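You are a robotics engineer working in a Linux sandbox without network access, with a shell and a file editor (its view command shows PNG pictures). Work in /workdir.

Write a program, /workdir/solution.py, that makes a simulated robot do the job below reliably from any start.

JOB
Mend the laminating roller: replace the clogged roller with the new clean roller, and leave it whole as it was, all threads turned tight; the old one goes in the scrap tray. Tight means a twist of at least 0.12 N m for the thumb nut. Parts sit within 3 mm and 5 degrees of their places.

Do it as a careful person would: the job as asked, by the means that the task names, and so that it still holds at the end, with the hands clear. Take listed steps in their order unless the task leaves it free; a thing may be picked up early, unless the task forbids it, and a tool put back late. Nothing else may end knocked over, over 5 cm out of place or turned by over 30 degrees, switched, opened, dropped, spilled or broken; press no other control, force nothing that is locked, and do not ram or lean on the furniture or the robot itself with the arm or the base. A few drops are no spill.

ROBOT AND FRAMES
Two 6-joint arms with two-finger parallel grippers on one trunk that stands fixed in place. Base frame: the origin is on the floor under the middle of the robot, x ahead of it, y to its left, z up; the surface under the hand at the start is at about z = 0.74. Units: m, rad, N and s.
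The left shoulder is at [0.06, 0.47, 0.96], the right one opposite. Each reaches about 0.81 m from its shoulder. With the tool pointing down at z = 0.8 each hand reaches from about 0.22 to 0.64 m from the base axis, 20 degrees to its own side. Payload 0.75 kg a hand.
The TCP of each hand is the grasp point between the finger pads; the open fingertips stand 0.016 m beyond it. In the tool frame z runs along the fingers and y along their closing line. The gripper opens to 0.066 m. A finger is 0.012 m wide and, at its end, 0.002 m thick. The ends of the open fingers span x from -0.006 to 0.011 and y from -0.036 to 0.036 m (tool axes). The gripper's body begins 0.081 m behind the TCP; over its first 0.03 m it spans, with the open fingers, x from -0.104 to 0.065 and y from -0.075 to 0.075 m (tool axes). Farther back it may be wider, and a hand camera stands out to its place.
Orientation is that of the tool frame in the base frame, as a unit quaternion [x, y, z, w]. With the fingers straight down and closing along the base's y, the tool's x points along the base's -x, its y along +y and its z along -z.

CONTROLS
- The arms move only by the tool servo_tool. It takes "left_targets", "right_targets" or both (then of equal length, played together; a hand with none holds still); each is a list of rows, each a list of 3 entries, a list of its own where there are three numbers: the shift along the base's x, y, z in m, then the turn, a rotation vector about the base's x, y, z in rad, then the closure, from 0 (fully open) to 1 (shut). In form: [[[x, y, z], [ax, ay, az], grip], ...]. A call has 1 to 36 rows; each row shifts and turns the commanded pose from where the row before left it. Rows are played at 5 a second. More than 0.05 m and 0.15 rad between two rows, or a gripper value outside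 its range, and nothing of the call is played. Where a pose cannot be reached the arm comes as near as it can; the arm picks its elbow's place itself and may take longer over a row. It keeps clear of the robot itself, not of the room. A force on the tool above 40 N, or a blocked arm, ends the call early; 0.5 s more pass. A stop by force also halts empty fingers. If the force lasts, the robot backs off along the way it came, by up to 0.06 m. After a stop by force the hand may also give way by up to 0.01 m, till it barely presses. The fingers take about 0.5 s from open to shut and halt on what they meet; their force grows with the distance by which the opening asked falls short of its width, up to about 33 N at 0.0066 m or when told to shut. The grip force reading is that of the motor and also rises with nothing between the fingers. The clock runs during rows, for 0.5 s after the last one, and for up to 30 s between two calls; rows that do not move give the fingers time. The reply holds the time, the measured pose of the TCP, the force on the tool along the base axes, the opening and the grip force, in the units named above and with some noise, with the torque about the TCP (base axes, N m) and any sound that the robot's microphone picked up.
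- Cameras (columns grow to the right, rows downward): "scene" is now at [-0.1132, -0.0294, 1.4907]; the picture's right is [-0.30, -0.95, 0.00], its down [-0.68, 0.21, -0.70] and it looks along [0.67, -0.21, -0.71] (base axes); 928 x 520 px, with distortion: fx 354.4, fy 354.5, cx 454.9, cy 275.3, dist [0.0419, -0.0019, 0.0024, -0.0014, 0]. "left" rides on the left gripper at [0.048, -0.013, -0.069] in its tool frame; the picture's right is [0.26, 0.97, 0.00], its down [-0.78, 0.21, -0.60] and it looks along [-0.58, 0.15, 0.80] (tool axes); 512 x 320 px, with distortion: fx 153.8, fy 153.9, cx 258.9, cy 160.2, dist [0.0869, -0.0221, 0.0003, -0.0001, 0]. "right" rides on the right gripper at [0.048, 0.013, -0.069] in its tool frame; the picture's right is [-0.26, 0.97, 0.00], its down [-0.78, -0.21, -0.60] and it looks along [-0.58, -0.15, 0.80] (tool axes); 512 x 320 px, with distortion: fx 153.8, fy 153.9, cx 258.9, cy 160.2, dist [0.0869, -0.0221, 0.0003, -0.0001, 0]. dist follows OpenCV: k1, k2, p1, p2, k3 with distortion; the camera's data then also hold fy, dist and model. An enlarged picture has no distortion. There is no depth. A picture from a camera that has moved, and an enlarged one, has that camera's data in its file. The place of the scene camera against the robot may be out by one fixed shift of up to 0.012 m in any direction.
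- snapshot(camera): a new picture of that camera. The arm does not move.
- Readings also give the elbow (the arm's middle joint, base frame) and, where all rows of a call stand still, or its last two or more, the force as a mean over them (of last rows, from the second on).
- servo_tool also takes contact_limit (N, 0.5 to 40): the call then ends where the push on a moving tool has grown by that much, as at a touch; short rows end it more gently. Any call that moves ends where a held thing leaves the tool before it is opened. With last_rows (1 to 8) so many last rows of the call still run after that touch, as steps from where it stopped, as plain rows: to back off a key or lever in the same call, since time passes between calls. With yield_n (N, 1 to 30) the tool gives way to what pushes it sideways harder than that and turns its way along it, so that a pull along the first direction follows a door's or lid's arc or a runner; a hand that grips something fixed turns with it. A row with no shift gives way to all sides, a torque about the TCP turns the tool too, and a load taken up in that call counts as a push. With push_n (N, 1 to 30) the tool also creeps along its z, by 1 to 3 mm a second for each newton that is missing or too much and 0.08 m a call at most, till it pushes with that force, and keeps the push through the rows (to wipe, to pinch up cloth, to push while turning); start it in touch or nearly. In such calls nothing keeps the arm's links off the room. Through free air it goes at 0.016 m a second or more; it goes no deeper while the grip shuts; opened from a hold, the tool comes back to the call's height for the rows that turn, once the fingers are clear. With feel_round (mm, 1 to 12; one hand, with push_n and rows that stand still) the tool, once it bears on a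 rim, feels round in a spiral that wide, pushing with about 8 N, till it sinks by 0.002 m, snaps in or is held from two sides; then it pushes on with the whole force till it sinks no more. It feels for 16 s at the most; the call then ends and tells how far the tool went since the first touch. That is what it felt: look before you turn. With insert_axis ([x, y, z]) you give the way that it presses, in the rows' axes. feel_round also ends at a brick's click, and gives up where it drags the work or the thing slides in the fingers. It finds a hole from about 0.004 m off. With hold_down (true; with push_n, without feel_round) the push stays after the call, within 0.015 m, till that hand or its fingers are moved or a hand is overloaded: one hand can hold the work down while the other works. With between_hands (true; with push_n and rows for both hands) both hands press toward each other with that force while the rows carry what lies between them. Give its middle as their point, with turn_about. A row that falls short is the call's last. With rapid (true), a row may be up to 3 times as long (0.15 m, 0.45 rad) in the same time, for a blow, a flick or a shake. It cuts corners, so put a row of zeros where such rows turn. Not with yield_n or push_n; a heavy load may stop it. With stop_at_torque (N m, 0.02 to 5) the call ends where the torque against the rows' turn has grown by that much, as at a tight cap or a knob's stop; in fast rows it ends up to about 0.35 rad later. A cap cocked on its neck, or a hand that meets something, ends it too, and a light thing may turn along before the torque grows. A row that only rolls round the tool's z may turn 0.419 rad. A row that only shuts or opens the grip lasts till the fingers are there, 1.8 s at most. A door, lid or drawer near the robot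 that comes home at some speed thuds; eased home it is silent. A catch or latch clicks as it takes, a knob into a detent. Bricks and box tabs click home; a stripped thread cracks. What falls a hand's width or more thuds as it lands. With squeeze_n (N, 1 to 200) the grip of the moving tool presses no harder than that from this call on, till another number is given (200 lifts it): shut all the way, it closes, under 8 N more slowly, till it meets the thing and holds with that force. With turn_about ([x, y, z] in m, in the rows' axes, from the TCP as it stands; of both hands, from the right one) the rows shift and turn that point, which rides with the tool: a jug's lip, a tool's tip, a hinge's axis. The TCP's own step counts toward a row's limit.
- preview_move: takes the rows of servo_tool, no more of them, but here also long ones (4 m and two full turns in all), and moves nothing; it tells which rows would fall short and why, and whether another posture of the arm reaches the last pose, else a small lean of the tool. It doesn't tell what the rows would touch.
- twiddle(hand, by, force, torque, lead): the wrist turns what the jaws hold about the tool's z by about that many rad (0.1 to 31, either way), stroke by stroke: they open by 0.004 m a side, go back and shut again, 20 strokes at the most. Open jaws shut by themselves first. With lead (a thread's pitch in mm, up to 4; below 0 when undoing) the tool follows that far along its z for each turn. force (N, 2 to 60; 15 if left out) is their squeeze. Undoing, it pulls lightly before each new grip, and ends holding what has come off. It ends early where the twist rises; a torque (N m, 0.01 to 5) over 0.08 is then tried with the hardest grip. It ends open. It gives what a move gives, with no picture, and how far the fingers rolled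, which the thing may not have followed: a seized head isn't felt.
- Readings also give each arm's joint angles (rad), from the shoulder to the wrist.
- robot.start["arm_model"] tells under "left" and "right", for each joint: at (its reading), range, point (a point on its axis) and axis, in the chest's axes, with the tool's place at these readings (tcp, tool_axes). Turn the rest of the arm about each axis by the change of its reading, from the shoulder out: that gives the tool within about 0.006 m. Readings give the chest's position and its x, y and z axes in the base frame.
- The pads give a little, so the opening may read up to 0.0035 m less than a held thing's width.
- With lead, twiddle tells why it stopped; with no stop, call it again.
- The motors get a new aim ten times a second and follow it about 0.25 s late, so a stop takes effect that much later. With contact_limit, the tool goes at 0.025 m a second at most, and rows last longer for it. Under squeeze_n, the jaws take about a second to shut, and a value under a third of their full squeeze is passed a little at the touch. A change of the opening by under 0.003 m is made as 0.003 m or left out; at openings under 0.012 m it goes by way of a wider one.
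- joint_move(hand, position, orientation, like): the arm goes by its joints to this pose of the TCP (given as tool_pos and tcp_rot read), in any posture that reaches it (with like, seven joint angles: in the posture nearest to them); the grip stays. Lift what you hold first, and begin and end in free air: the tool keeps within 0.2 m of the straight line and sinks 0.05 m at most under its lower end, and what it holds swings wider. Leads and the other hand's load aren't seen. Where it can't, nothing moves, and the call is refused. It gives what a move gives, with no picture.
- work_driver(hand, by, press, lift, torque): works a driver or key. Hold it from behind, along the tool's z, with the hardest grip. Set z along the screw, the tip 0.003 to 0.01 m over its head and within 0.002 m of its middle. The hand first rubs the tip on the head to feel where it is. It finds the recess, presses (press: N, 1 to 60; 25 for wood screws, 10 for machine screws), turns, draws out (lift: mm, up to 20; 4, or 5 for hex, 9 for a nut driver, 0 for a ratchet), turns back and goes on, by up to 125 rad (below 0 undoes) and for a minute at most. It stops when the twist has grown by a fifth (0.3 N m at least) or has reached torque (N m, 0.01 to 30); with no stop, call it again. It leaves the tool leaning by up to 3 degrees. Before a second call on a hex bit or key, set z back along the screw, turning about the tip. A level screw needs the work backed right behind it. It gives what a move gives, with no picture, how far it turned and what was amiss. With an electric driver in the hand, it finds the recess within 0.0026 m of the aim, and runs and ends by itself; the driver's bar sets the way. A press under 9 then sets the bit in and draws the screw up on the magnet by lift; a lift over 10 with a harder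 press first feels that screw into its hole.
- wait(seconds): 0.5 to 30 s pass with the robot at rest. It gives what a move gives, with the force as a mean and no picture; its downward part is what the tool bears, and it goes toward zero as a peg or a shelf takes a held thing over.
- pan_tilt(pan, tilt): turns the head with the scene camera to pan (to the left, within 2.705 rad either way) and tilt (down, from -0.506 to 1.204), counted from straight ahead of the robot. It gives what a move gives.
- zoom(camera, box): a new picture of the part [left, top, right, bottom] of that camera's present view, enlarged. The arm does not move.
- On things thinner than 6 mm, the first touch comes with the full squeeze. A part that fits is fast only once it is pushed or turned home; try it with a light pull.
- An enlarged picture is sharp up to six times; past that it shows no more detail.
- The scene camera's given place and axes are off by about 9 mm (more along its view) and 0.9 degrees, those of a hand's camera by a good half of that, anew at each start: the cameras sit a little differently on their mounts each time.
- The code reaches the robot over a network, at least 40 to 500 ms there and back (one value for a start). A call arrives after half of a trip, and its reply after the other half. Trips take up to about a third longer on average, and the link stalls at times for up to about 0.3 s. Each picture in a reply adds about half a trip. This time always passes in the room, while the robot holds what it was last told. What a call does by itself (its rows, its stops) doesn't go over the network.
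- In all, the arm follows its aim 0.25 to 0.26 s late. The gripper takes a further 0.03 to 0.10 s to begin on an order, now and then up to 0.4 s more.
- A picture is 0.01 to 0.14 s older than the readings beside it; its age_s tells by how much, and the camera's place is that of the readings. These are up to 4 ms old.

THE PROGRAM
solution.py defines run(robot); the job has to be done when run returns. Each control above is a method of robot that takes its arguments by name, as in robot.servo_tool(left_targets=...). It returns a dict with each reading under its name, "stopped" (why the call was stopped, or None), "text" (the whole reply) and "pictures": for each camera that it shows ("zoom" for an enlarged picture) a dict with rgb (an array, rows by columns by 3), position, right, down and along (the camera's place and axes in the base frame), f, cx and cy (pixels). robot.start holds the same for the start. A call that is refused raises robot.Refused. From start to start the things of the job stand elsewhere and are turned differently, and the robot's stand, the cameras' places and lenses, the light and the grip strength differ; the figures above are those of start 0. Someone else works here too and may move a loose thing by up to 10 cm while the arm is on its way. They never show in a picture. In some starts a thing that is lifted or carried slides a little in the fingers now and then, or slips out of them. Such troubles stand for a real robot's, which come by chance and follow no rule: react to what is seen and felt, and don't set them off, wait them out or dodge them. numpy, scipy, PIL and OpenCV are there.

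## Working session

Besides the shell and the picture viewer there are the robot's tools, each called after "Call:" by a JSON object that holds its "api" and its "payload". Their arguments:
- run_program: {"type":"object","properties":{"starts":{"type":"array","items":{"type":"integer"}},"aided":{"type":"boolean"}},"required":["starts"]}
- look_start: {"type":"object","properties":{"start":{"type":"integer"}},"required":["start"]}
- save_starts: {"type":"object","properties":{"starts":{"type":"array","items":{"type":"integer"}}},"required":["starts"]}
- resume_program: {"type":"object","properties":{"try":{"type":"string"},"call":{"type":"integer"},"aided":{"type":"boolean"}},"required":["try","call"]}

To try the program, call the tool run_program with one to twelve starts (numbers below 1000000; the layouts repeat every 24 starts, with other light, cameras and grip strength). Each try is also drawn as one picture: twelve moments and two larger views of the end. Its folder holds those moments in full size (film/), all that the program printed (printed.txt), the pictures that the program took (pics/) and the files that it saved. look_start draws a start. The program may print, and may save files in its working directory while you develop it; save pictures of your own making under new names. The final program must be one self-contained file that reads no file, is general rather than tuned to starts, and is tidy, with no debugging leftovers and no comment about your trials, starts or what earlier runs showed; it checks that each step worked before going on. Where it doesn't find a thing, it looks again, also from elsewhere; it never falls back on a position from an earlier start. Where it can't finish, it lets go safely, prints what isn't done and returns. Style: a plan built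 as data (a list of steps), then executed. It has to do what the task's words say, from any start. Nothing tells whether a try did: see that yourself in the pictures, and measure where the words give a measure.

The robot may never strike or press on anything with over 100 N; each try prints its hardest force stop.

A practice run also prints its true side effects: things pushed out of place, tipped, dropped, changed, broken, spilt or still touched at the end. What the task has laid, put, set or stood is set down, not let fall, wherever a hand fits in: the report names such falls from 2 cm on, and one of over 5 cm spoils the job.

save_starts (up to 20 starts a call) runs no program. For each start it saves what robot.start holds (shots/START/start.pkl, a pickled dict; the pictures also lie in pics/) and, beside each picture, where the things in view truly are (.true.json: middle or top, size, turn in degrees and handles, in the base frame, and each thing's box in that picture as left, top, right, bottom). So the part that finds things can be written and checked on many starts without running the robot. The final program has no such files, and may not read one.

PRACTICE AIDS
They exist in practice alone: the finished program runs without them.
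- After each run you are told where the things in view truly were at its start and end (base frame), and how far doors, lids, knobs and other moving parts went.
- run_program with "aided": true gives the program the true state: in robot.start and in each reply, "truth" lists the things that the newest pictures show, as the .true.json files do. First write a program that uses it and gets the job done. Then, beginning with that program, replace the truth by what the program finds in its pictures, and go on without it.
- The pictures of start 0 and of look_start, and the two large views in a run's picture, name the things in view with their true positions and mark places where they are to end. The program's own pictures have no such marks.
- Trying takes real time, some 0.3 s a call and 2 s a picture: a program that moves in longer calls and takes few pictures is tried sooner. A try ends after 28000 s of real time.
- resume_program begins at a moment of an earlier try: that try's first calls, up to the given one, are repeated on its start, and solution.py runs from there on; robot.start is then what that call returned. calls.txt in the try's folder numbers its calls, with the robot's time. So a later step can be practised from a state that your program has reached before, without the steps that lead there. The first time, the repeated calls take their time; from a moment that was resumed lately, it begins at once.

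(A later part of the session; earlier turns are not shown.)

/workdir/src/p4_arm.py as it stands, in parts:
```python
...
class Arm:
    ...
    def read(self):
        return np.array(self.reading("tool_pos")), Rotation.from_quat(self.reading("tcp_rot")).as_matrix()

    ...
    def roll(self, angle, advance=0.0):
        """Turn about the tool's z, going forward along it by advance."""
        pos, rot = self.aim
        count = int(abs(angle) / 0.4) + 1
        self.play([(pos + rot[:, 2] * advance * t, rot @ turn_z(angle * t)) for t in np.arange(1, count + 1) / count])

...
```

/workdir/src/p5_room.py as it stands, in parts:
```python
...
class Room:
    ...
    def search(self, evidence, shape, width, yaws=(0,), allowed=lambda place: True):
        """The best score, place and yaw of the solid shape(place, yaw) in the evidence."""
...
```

```bash
cd /workdir; cat > dev/ecc.py <<'EOF'
import sys,re,glob,numpy as np
np.set_printoptions(precision=1,suppress=True,linewidth=200)
for run in sorted(sum((glob.glob('runs/'+a+'*') for a in sys.argv[1:]),[])):
    try: T=open(run+'/log.txt').read(); L=T.split('#### step 6')
    except: continue
    if len(L)<2: continue
    strokes=[[]]
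    for l in L[1].split('\n'):
        m=re.search(r' (\w) drive_nut/roll \[(.*?)\].* w (\S+)',l)
        if m: strokes[-1].append(np.array(m[2].split(),float)); hand=m[1]
        elif strokes[-1]: strokes.append([])
    E=[]
    for s in strokes:
        if len(s)!=20: continue
        s=np.array(s); b=np.arctan2(s[0,1]-(470 if hand=='l' else -470),s[0,0]-60)
        a=b+np.pi+2.6-0.26*np.arange(1,21)   # heading of tool x
        A=np.vstack([np.c_[np.ones(20),np.zeros(20),-np.cos(a),-np.sin(a)],np.c_[np.zeros(20),np.ones(20),-np.sin(a),np.cos(a)]])
        E.append(np.linalg.lstsq(A,np.r_[s[:,0],s[:,1]],rcond=None)[0][2:])
    held=[np.array(m.split(),float) for m in re.findall(r"(?:unscrew/move|pick/move)[^\n]*\n  fit \d+ \('brass',\) off .*? top \[(.*?)\]",T)]
    w=re.findall(r'drive_nut/roll.* w (\S+)',T)
    print(run[5:],hand,len(E),'ecc x',np.array(E)[:,0] if E else '','y %.1f'%np.mean(np.array(E)[:,1]) if E else '','held',*held,'wmax',max(w))
EOF
python dev/ecc.py 025 026 027; awk '/#### step 2/,/TROUBLE/' runs/027_start55/log.txt | grep -v -E '^>|regrip_nut/(jaws|roll).*w 0.036' | cut -c1-150 | head -70
```

```text
025_start1 r 6 ecc x [1.4 1.5 2.9 1.7 1.7 2.6] y 0.0 held [-1.2 -0.3  4.9] [0.5 0.2 3.9] wmax 0.0229
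026_start48 r 5 ecc x [1.8 2.8 2.3 2.1 2.2] y -0.1 held [ 0.2 -0.5  4.7] [-0.  -0.2  6.3] wmax 0.0224
026_start56 r 4 ecc x [2.1 1.5 2.  1.9] y -0.1 held [ 1.4 -0.4  4.5] [0.8 0.2 3.7] wmax 0.0229
026_start63 r 6 ecc x [2.1 3.  1.8 1.8 2.5 1.6] y -0.1 held [ 0.  -0.4  4.6] [ 0.9 -0.4  6.9] wmax 0.0228
026_start66 r 6 ecc x [ 2.5  1.2  0.9  1.7  1.8 -0.2] y 0.0 held [ 0.1 -0.3  5.5] [ 0.9 -0.   4.2] wmax 0.0226
027_start50 l 4 ecc x [1.3 1.6 1.4 1.6] y -0.1 held [1.6 0.4 4.3] [ 0.  -0.   5.7] wmax 0.0228
027_start52 l 4 ecc x [1.4 1.8 2.4 1.4] y 0.0 held [0.3 0.1 3.9] [ 2.1 -0.1  3.1] wmax 0.023
027_start54 r 3 ecc x [1.3 1.9 1.7] y 0.1 held [ 0.6 -0.   4.4] [-0.3 -0.2  2.9] wmax 0.0229
027_start55 r 6 ecc x [2.1 2.  1.9 2.4 1.  3.2] y -0.1 held [ 0.4 -0.3  5.4] [ 1.3 -0.3  4.6] wmax 0.0227
027_start57 r 4 ecc x [2.  2.6 2.  1.8] y -0.1 held [ 0.3 -0.1  4.9] [-0.5 -0.2  6.1] wmax 0.0228
027_start58 r 6 ecc x [2.2 1.7 2.4 1.7 2.7 2.1] y -0.2 held [ 0.4 -0.2  5.2] [ 1.4 -0.1  4.6] wmax 0.023
027_start64 r 4 ecc x [2.  2.5 1.9 1.9] y 0.0 held [1.  0.2 3.1] [-0.3 -0.5  4.7] wmax 0.023
027_start67 r 5 ecc x [2.8 2.3 2.  2.7 1.8] y -0.1 held [-1.  -0.3 10.2] [ 0.  -0.   4.8] wmax 0.023
027_start68 l 3 ecc x [3.  2.1 2.8] y -0.2 held [-0.7  0.3  5.4] [0.5 0.2 5.3] wmax 0.0229
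027_start70 r 3 ecc x [0.9 2.2 1.9] y -0.2 held [ 0.2 -0.2  5.3] [0.5 0.1 4.9] wmax 0.0228
#### step 2 unscrew the thumb nut and lay it aside call 17
18 27 r reach_nut/jaws [ 424.6 -125.4  871.4] F [2.7, 3.0, 0.0] Mz -0.03 w 0.0479  
  fit 4 ('brass',) off [-1.7 -0.2  4.6] top [-0.8  0.6 12.8] axis [ -1.9   0.2 -57.3] foot [-0.3  0.6 26.8] agree 0.83
  < sight [ 424.  -126.1  858.6] lean [2.8 1.  0. ]
20 29 r reach_nut/move [ 423.7 -126.   863.3] F [1.7, 2.1, -0.6] Mz 0.01 w 0.0479  
  fit 5 ('brass',) off [ 0.4  0.4 -0.8] top [0.7 0.7 3.8] axis [  0.2  -0.3 -57.3] foot [ 0.7  0.7 17.8] agree 0.70
  < sight [ 424.5 -125.8  859.4] lean [2.8 1.  0. ]
24 35 r regrip_nut/jaws [ 424.7 -126.8  863.4] F [-0.6, -1.0, 0.4] Mz 0.14 w 0.0224  
25 39 r unscrew/roll [ 424.8 -126.2  864. ] F [1.0, 1.4, 2.2] Mz -0.08 w 0.022  
26 40 r unscrew/push [ 424.2 -126.2  864.3] F [5.0, 3.8, -19.4] Mz -0.02 w 0.022  
27 42 r unscrew/push [ 424.7 -126.2  864.1] F [2.7, 3.0, -0.4] Mz -0.07 w 0.022  
  fit 6 ('brass',) off [ 0.2  0.7 -0.8] top [1.8 1.8 3.4] axis [ -0.4  -0.  -57.3] foot [ 1.8  1.8 17.4] agree 0.81
  < sight [ 425.3 -125.8  860.2] lean [2.8 1.  0. ]
31 48 r regrip_nut/settle [ 424.4 -126.5  864. ] F [-0.5, -0.6, 0.2] Mz 0.05 w 0.036  
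32 50 r regrip_nut/jaws [ 424.9 -126.1  864. ] F [0.9, -0.5, 0.7] Mz -0.03 w 0.0224  
33 53 r unscrew/roll [ 424.9 -126.1  864.6] F [0.9, 2.9, 2.1] Mz -0.06 w 0.022  
34 55 r unscrew/push [ 424.4 -126.1  864.9] F [4.1, 3.7, -17.5] Mz -0.05 w 0.022  
35 56 r unscrew/push [ 424.9 -126.   864.7] F [1.6, 1.2, 0.8] Mz -0.02 w 0.022  
  fit 7 ('brass',) off [-0.9 -0.5 -0.1] top [-0.   0.5  3.8] axis [ -0.2   0.1 -57.3] foot [ 0.   0.5 17.8] agree 0.86
  < sight [ 424.6 -126.6  860.4] lean [2.8 1.  0. ]
39 62 r regrip_nut/settle [ 424.5 -126.7  864.3] F [2.8, 1.7, -0.8] Mz 0.07 w 0.036  
40 64 r regrip_nut/jaws [ 424.5 -126.8  864.3] F [1.2, 1.5, -0.1] Mz 0.08 w 0.0224  
41 67 r unscrew/roll [ 424.3 -126.2  864.9] F [0.0, 1.8, 0.5] Mz -0.06 w 0.0224  
42 69 r unscrew/push [ 423.6 -126.3  865.7] F [1.9, 1.5, -19.6] Mz -0.05 w 0.0224  
43 70 r unscrew/push [ 424.1 -126.3  865.4] F [1.5, 0.3, 0.5] Mz -0.03 w 0.0224  
  fit 8 ('brass',) off [ 0.8  0.5 -1.4] top [0.6 0.7 3.3] axis [  0.3   0.5 -57.3] foot [ 0.5  0.6 17.3] agree 0.73
  < sight [ 425.3 -125.9  861.8] lean [2.8 1.  0. ]
47 76 r regrip_nut/settle [ 425.3 -126.1  865.3] F [2.7, 2.4, -0.2] Mz 0.03 w 0.0364  
48 78 r regrip_nut/jaws [ 425.1 -126.1  865.3] F [-0.8, -0.5, 0.8] Mz 0.05 w 0.0224  
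49 81 r unscrew/roll [ 424.9 -126.1  865.8] F [-1.5, 0.0, 0.3] Mz -0.03 w 0.0224  
50 83 r unscrew/push [ 423.7 -126.1  867. ] F [1.0, 3.2, -16.8] Mz -0.03 w 0.0224  
51 84 r unscrew/push [ 424.1 -126.   866.9] F [2.5, 2.5, 3.4] Mz -0.08 w 0.0224  
  fit 9 ('brass',) off [-0.5 -0.5 -0.5] top [-0.9  0.1  4.7] axis [ -0.1   0.1 -57.3] foot [-0.9  0.1 18.7] agree 0.81
  < sight [ 424.7 -126.2  862.3] lean [2.8 1.  0. ]
55 91 r regrip_nut/settle [ 424.2 -127.3  866.4] F [-0.4, -0.6, -1.6] Mz 0.07 w 0.0364  
56 92 r regrip_nut/jaws [ 424.4 -127.7  866.4] F [0.3, 0.3, 0.1] Mz 0.02 w 0.0224  
57 96 r unscrew/roll [ 423.2 -126.3  867.1] F [0.4, 1.3, 3.4] Mz -0.07 w 0.0224  
58 97 r unscrew/push [ 422.7 -126.4  867.4] F [4.0, 4.8, -15.4] Mz -0.03 w 0.0224  
59 99 r unscrew/push [ 423.2 -126.4  867.2] F [1.3, 2.7, 2.5] Mz -0.06 w 0.0224  
  fit 10 ('brass',) off [ 0.4  0.3 -1.3] top [1.3 0.6 3.7] axis [ -0.1   0.3 -57.3] foot [ 1.3  0.5 17.7] agree 0.73
  < sight [ 425.  -126.   863.6] lean [2.8 1.  0. ]
63 105 r regrip_nut/settle [ 424.6 -126.9  867.4] F [-0.1, -1.4, 0.0] Mz 0.03 w 0.0364  
64 106 r regrip_nut/jaws [ 424.6 -127.   867.4] F [-0.7, -0.8, -0.1] Mz 0.0 w 0.0224  
65 110 r unscrew/roll [ 424. -126.  868.] F [-1.6, 0.1, 1.0] Mz -0.06 w 0.0224  
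66 111 r unscrew/push [ 423.6 -126.   868.2] F [2.8, 4.5, -17.0] Mz -0.03 w 0.0224  
67 113 r unscrew/push [ 424.1 -125.9  868. ] F [3.6, 4.0, 3.1] Mz -0.05 w 0.0224  
  fit 11 ('brass',) off [ 0.5  0.1 -1.2] top [2.6 1.7 3. ] axis [ -0.    1.2 -57.3] foot [ 2.6  1.4 17. ] agree 0.79
  < sight [ 425.2 -125.5  864.8] lean [2.8 1.  0. ]
71 119 r regrip_nut/settle [ 425.3 -126.6  869.1] F [-1.0, -1.6, -0.6] Mz 0.04 w 0.0364  
72 120 r regrip_nut/jaws [ 424.8 -126.4  869. ] F [-1.1, -1.8, -0.1] Mz 0.08 w 0.0227  
73 124 r unscrew/roll [ 424.8 -126.2  869.6] F [-1.0, 0.7, 3.6] Mz -0.07 w 0.0224  
74 126 r unscrew/push [ 423.9 -126.2  870.8] F [1.2, 3.0, -17.0] Mz -0.03 w 0.0224  
75 127 r unscrew/push [ 424.4 -126.2  870.6] F [-0.3, 1.5, 1.8] Mz -0.06 w 0.0224  
  fit 12 ('brass',) off [ 0.   0.2 -0.4] top [ 0.2 -0.2  5. ] axis [  0.    0.7 -57.3] foot [ 0.2 -0.3 19. ] agree 0.76
  < sight [ 425.3 -125.5  865.2] lean [2.8 1.  0. ]
79 134 r regrip_nut/settle [ 425.8 -125.4  870.2] F [1.4, 0.5, 0.2] Mz 0.05 w 0.0364  
80 135 r regrip_nut/settle [ 425.5 -126.6  868.9] F [0.5, 1.6, 0.2] Mz 0.0 w 0.0364  
81 136 r regrip_nut/jaws [ 424.8 -126.2  868.8] F [1.2, 1.5, 1.0] Mz 0.0 w 0.0224  
82 140 r unscrew/roll [ 424.9 -125.8  869.1] F [0.8, 0.7, 1.7] Mz -0.04 w 0.0224  
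83 141 r unscrew/push [ 422.5 -128.5  874.4] F [0.7, 1.4, -1.8] Mz -0.03 w 0.0224  
84 143 r unscrew/push [ 422.9 -128.6  879.1] F [0.1, 0.9, -2.2] Mz -0.01 w 0.0224  
85 144 r unscrew/push [ 424.7 -126.8  878.7] F [3.9, 4.8, -0.7] Mz -0.06 w 0.0224  
86 146 r unscrew/push [ 425.1 -126.5  872.6] F [1.4, 3.2, 1.9] Mz 0.02 w 0.0224  
  fit 13 ('brass',) off [-0.4 -0.2 -0.5] top [ 0.9 -0.3  6.2] axis [  0.4   1.3 -57.3] foot [ 0.8 -0.6 20.2] agree 0.79
  < sight [ 425.1 -125.8  865.7] lean [2.8 1.  0. ]
90 152 r regrip_nut/settle [ 425.5 -126.8  870.2] F [0.2, 0.1, -0.7] Mz 0.04 w 0.0364  
91 154 r regrip_nut/jaws [ 424.6 -126.3  870.3] F [0.0, 0.1, 1.4] Mz 0.05 w 0.0227  
92 157 r unscrew/roll [ 436.9 -138.9  871. ] F [-0.2, -2.0, 0.4] Mz 0.06 w 0.0 stopped in row 13 (right hand): the held thing left the tool; the comma
## TROUBLE in take_nut_off call 92 : stopped in row 13 (right hand): the held thing left the tool; the commanded pose is now the measured one
```

```bash
cd /workdir; for r in runs/026_start{48,56,63,66} runs/027_*; do echo "== $r $(grep -h '< grip.*clean' $r/log.txt | tail -1 | cut -c10-110)"; grep -A5 -B1 'fed clean' $r/log.txt | grep -v -E '^>|^--|##' | sed -E 's/put_clean_roller_on\/move//; s/^[0-9]+ [0-9]+ //; s/Mz [-0-9.]+//; s/  fit.*axis/axis/; s/foot.*//' | tr -s ' ' | tr '\n' ' ' | cut -c1-520; echo; done
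```

```text
== runs/026_start48 right clean roller tilt 0.60 score 0.78 q [  26.1   51.3   68.7   38.6   64.  -104.3] offset [-1.2  3
axis [-32.1 -0.5 -47.4]  r [ 425.5 -126.7 888.3] F [-0.7, -0.8, -0.1] w 0.0236  r [ 426.3 -126.9 868. ] F [2.9, 4.9, -1.1] w 0.0236  r [ 426.3 -127.4 851.9] F [-1.7, -3.2, -0.2] w 0.0236  r [ 426.9 -127.4 832.4] F [2.3, 2.9, -0.3] w 0.0236  

== runs/026_start56 right clean roller tilt 0.45 score 1.35 q [ 49.3  31.6 104.  -34.1  55.4 128.8] offset [-5.3  0.8  5.
axis [-24.9 0.2 -51.6]  r [ 520.7 -127.9 880.2] F [0.4, -1.1, -0.4] w 0.0239  r [ 520.2 -128. 862.5] F [1.1, -0.2, -0.9] w 0.0239  r [ 520.1 -127.5 845.6] F [-1.5, -0.4, -1.4] w 0.0239  r [ 519.9 -127. 827.1] F [0.9, 0.1, -1.3] w 0.0239  

== runs/026_start63 right clean roller tilt 0.45 score 1.33 q [  38.9   30.2  107.6   28.7   53.9 -126.1] offset [-6.3 -0
axis [-25.7 -0. -51.2]  r [472.2 -79.9 875.9] F [3.7, 2.3, -1.3] w 0.024  r [471.9 -79.7 859. ] F [2.6, 2.2, -0.7] w 0.024  r [471.8 -79.7 841.7] F [-0.2, -0.5, -0.2] w 0.024  r [471.3 -79.5 822.5] F [-0.4, 1.0, -1.0] w 0.024  

== runs/026_start66 left clean roller tilt 0.75 score 0.07 q [-44.2  66.   42.6  49.8  53.  -80.3] offset [-9.3 -9.7  8.2
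axis [-39.6 0. -41.4]  l [465.6 -87.1 885.9] F [0.1, -1.3, -0.1] w 0.0242  l [465.1 -87.6 866.5] F [-0.6, 0.8, -1.3] w 0.0242  l [465.2 -88.2 849.2] F [1.1, -1.6, -0.8] w 0.0242  l [465.4 -88.2 832.3] F [-1.9, 1.5, -1.1] w 0.0242  

== runs/027_start50 right clean roller tilt 0.45 score 0.26 q [49.1 57.7 52.   4.6 42.3 -9.6] offset [-4.4  0.4  4.1]
axis [-25.7 -0.3 -51.2]  r [422.4 72.9 886.8] F [-1.6, -1.8, -2.0] w 0.0234  r [423.1 73. 871.3] F [-1.3, -0.2, -1.1] w 0.0234  r [423.7 73.3 854.9] F [3.1, 3.4, 0.1] w 0.0234  r [423.2 73.2 837.6] F [-0.1, 0.3, -1.5] w 0.0231  

== runs/027_start52 left clean roller tilt 0.45 score 1.45 q [-35.3  32.3 102.3 -36.1  43.2  91.8] offset [-2.6  0.7  1.5
axis [-24.7 -0. -51.7]  l [425.5 76. 878.8] F [0.4, -0.7, -0.2] w 0.0241  l [425.9 75.6 862.8] F [-0.5, -0.3, -1.4] w 0.0241  l [425.9 75.7 844.8] F [2.7, -4.0, 0.0] w 0.0241  l [426.1 75.2 829.4] F [1.9, -1.0, -0.8] w 0.0241  

== runs/027_start54 right clean roller tilt 0.45 score 1.38 q [49.4 34.  99.7  0.7 20.9 -8.1] offset [-2.6  0.3 -1.4]
axis [-28.5 0.7 -49.7]  r [475. -80.6 882. ] F [-0.4, -0.8, -0.2] w 0.0238  r [474.3 -81.1 865.3] F [0.7, -0.3, 0.7] w 0.0238  r [474.3 -81.4 846.6] F [-0.6, -0.9, 1.2] w 0.0238  r [473.9 -81.2 828. ] F [-0.8, -1.1, -0.1] w 0.0238  

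== runs/027_start55 right clean roller tilt 0.45 score 1.45 q [  30.4   55.    57.7   20.9   77.7 -122.3] offset [-4.8 -3
axis [-25.5 -0.2 -51.3]  r [ 421.6 -127.3 879.3] F [-0.8, 0.3, -2.0] w 0.0241  r [ 421.4 -127.3 862.6] F [-1.6, -2.1, 0.3] w 0.0241  r [ 421.4 -127.9 845.1] F [-0.4, -0.2, 2.3] w 0.0241  r [ 421.6 -127.9 825.7] F [-0.3, -1.3, 1.0] w 0.0241  

== runs/027_start57 left clean roller tilt 0.45 score 1.93 q [-64.   45.   77.7  12.8  29.7 -29. ] offset [-3.5 -7.7  5.9
axis [-27.1 -0.8 -50.5]  l [420.7 -32.5 886.1] F [-1.0, 1.0, -2.2] w 0.0232  l [421.8 -32.6 870.2] F [1.1, -1.8, 0.5] w 0.0232  l [421.5 -32.2 853.4] F [0.0, 0.8, 0.4] w 0.0232  l [421.8 -31.6 834.3] F [-0.2, 0.1, 0.3] w 0.0232  

== runs/027_start58 right clean roller tilt 0.45 score 1.48 q [ 26.9  52.7  62.1  27.5  66.5 -97. ] offset [-5.4 -1.3 -1.
axis [-25.7 -0.2 -51.2]  r [424.7 -79.2 877.3] F [2.6, 1.8, -0.6] w 0.0232  r [424.3 -79.2 860.3] F [2.7, 1.3, -0.3] w 0.0232  r [424.5 -79.6 844.5] F [1.0, 0.8, 0.9] w 0.0232  r [423.9 -79.6 828.4] F [-1.0, -0.8, -2.0] w 0.0232  

== runs/027_start64 left clean roller tilt 0.60 score 1.09 q [-59.6  43.1  84.9 -41.   28.6  62.3] offset [0.2 0.1 0.1]
axis [-34. 1. -46.1]  l [426. -79. 883.7] F [1.1, -0.4, 3.5] w 0.0237  l [426.1 -79.7 877.4] F [-8.9, 12.6, 6.5] w 0.023  l recover/move [424.6 -79.8 926.4] F [-2.2, 3.2, -2.5] w 0.023  axis [-34.7 0.5 -45.6]  axis [-33.4 0.3 -46.5]  l [424.9 -78.5 881.2] F [1.9, -4.8, -0.5] w 0.023  l [424.9 -78.3 865.4] F [1.4, -1.9, 0.9] w 0.023  l [425.3 -77.9 848. ] F [2.1, -1.5, 0.8] w 0.023  l [425.1 -77.8 829.3] F [2.1, -1.4, -1.0] w 0.023  

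== runs/027_start67 right clean roller tilt 0.45 score 0.04 q [ 50.2  60.3  46.8 -24.6  73.3  90.7] offset [ 3.6 -2.6 -1.
axis [-26.6 0.7 -50.7]  r [ 476.1 -135.3 882.7] F [2.3, 1.8, -1.9] w 0.0232  r [ 477.2 -135.7 866.3] F [3.1, 1.1, 0.0] w 0.0232  r [ 477. -136.5 849.9] F [2.3, 0.8, -0.5] w 0.0232  r [ 477.4 -137.1 831.2] F [1.2, 0.0, -0.5] w 0.0232  

== runs/027_start68 left clean roller tilt 0.45 score 1.65 q [-29.8  41.1  85.2  30.6  40.4 -73. ] offset [1.6 4.5 0.1]
axis [-26.2 -0.1 -51. ]  l [426.4 71.4 885. ] F [1.9, -1.9, -1.1] w 0.0236  l [426.6 71.6 868.3] F [1.1, -1.0, -1.1] w 0.0236  l [427.2 71.1 850.6] F [2.5, -0.3, -1.3] w 0.0236  l [427.6 71.5 833.2] F [1.8, -1.3, -0.3] w 0.0236  

== runs/027_start70 right clean roller tilt 0.75 score 0.38 q [ 41.1  66.4  41.7  31.7  30.8 -33.5] offset [-2.9 -8.6  7.
axis [-41.2 -0.1 -39.8]  r [ 520.8 -143.1 873.6] F [-2.2, -3.3, -0.9] w 0.0234  r [ 521.2 -142.8 857.3] F [-0.5, -1.1, 0.0] w 0.0232  r [ 521.2 -142.6 843. ] F [1.0, -0.1, 1.6] w 0.0232  r [ 521. -142.8 823.5] F [-0.9, -4.6, -2.1] w 0.0234  
```

```bash
cd /workdir; wc -l src/*.py; cat build.sh; cat dev/ed.py
```

```text
   95 src/debug.py
  151 src/p1_geometry.py
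  139 src/p2_view.py
  200 src/p3_eye.py
  194 src/p4_arm.py
  184 src/p5_room.py
  169 src/p6_planner.py
  598 src/p7_job.py
 1730 total
#!/bin/bash
# build.sh [clean] | build.sh RESUME STOP
cd /workdir; cat src/p[1-7]_*.py > solution.py
if [ "$1" != clean ]; then cat src/debug.py >> solution.py; echo "RESUME, STOP = ${1:-None}, ${2:-None}" >> solution.py; fi
python -c "import solution"
def edit(name, *pairs):
    p='/workdir/src/'+name; s=open(p).read()
    for old,new in pairs:
        if isinstance(old,tuple):
            a=s.index(old[0]); b=s.index(old[1],a+1) if old[1] else len(s); s=s[:a]+new+s[b:]
        else:
            assert s.count(old)==1,(s.count(old),old); s=s.replace(old,new)
    open(p,'w').write(s)
```

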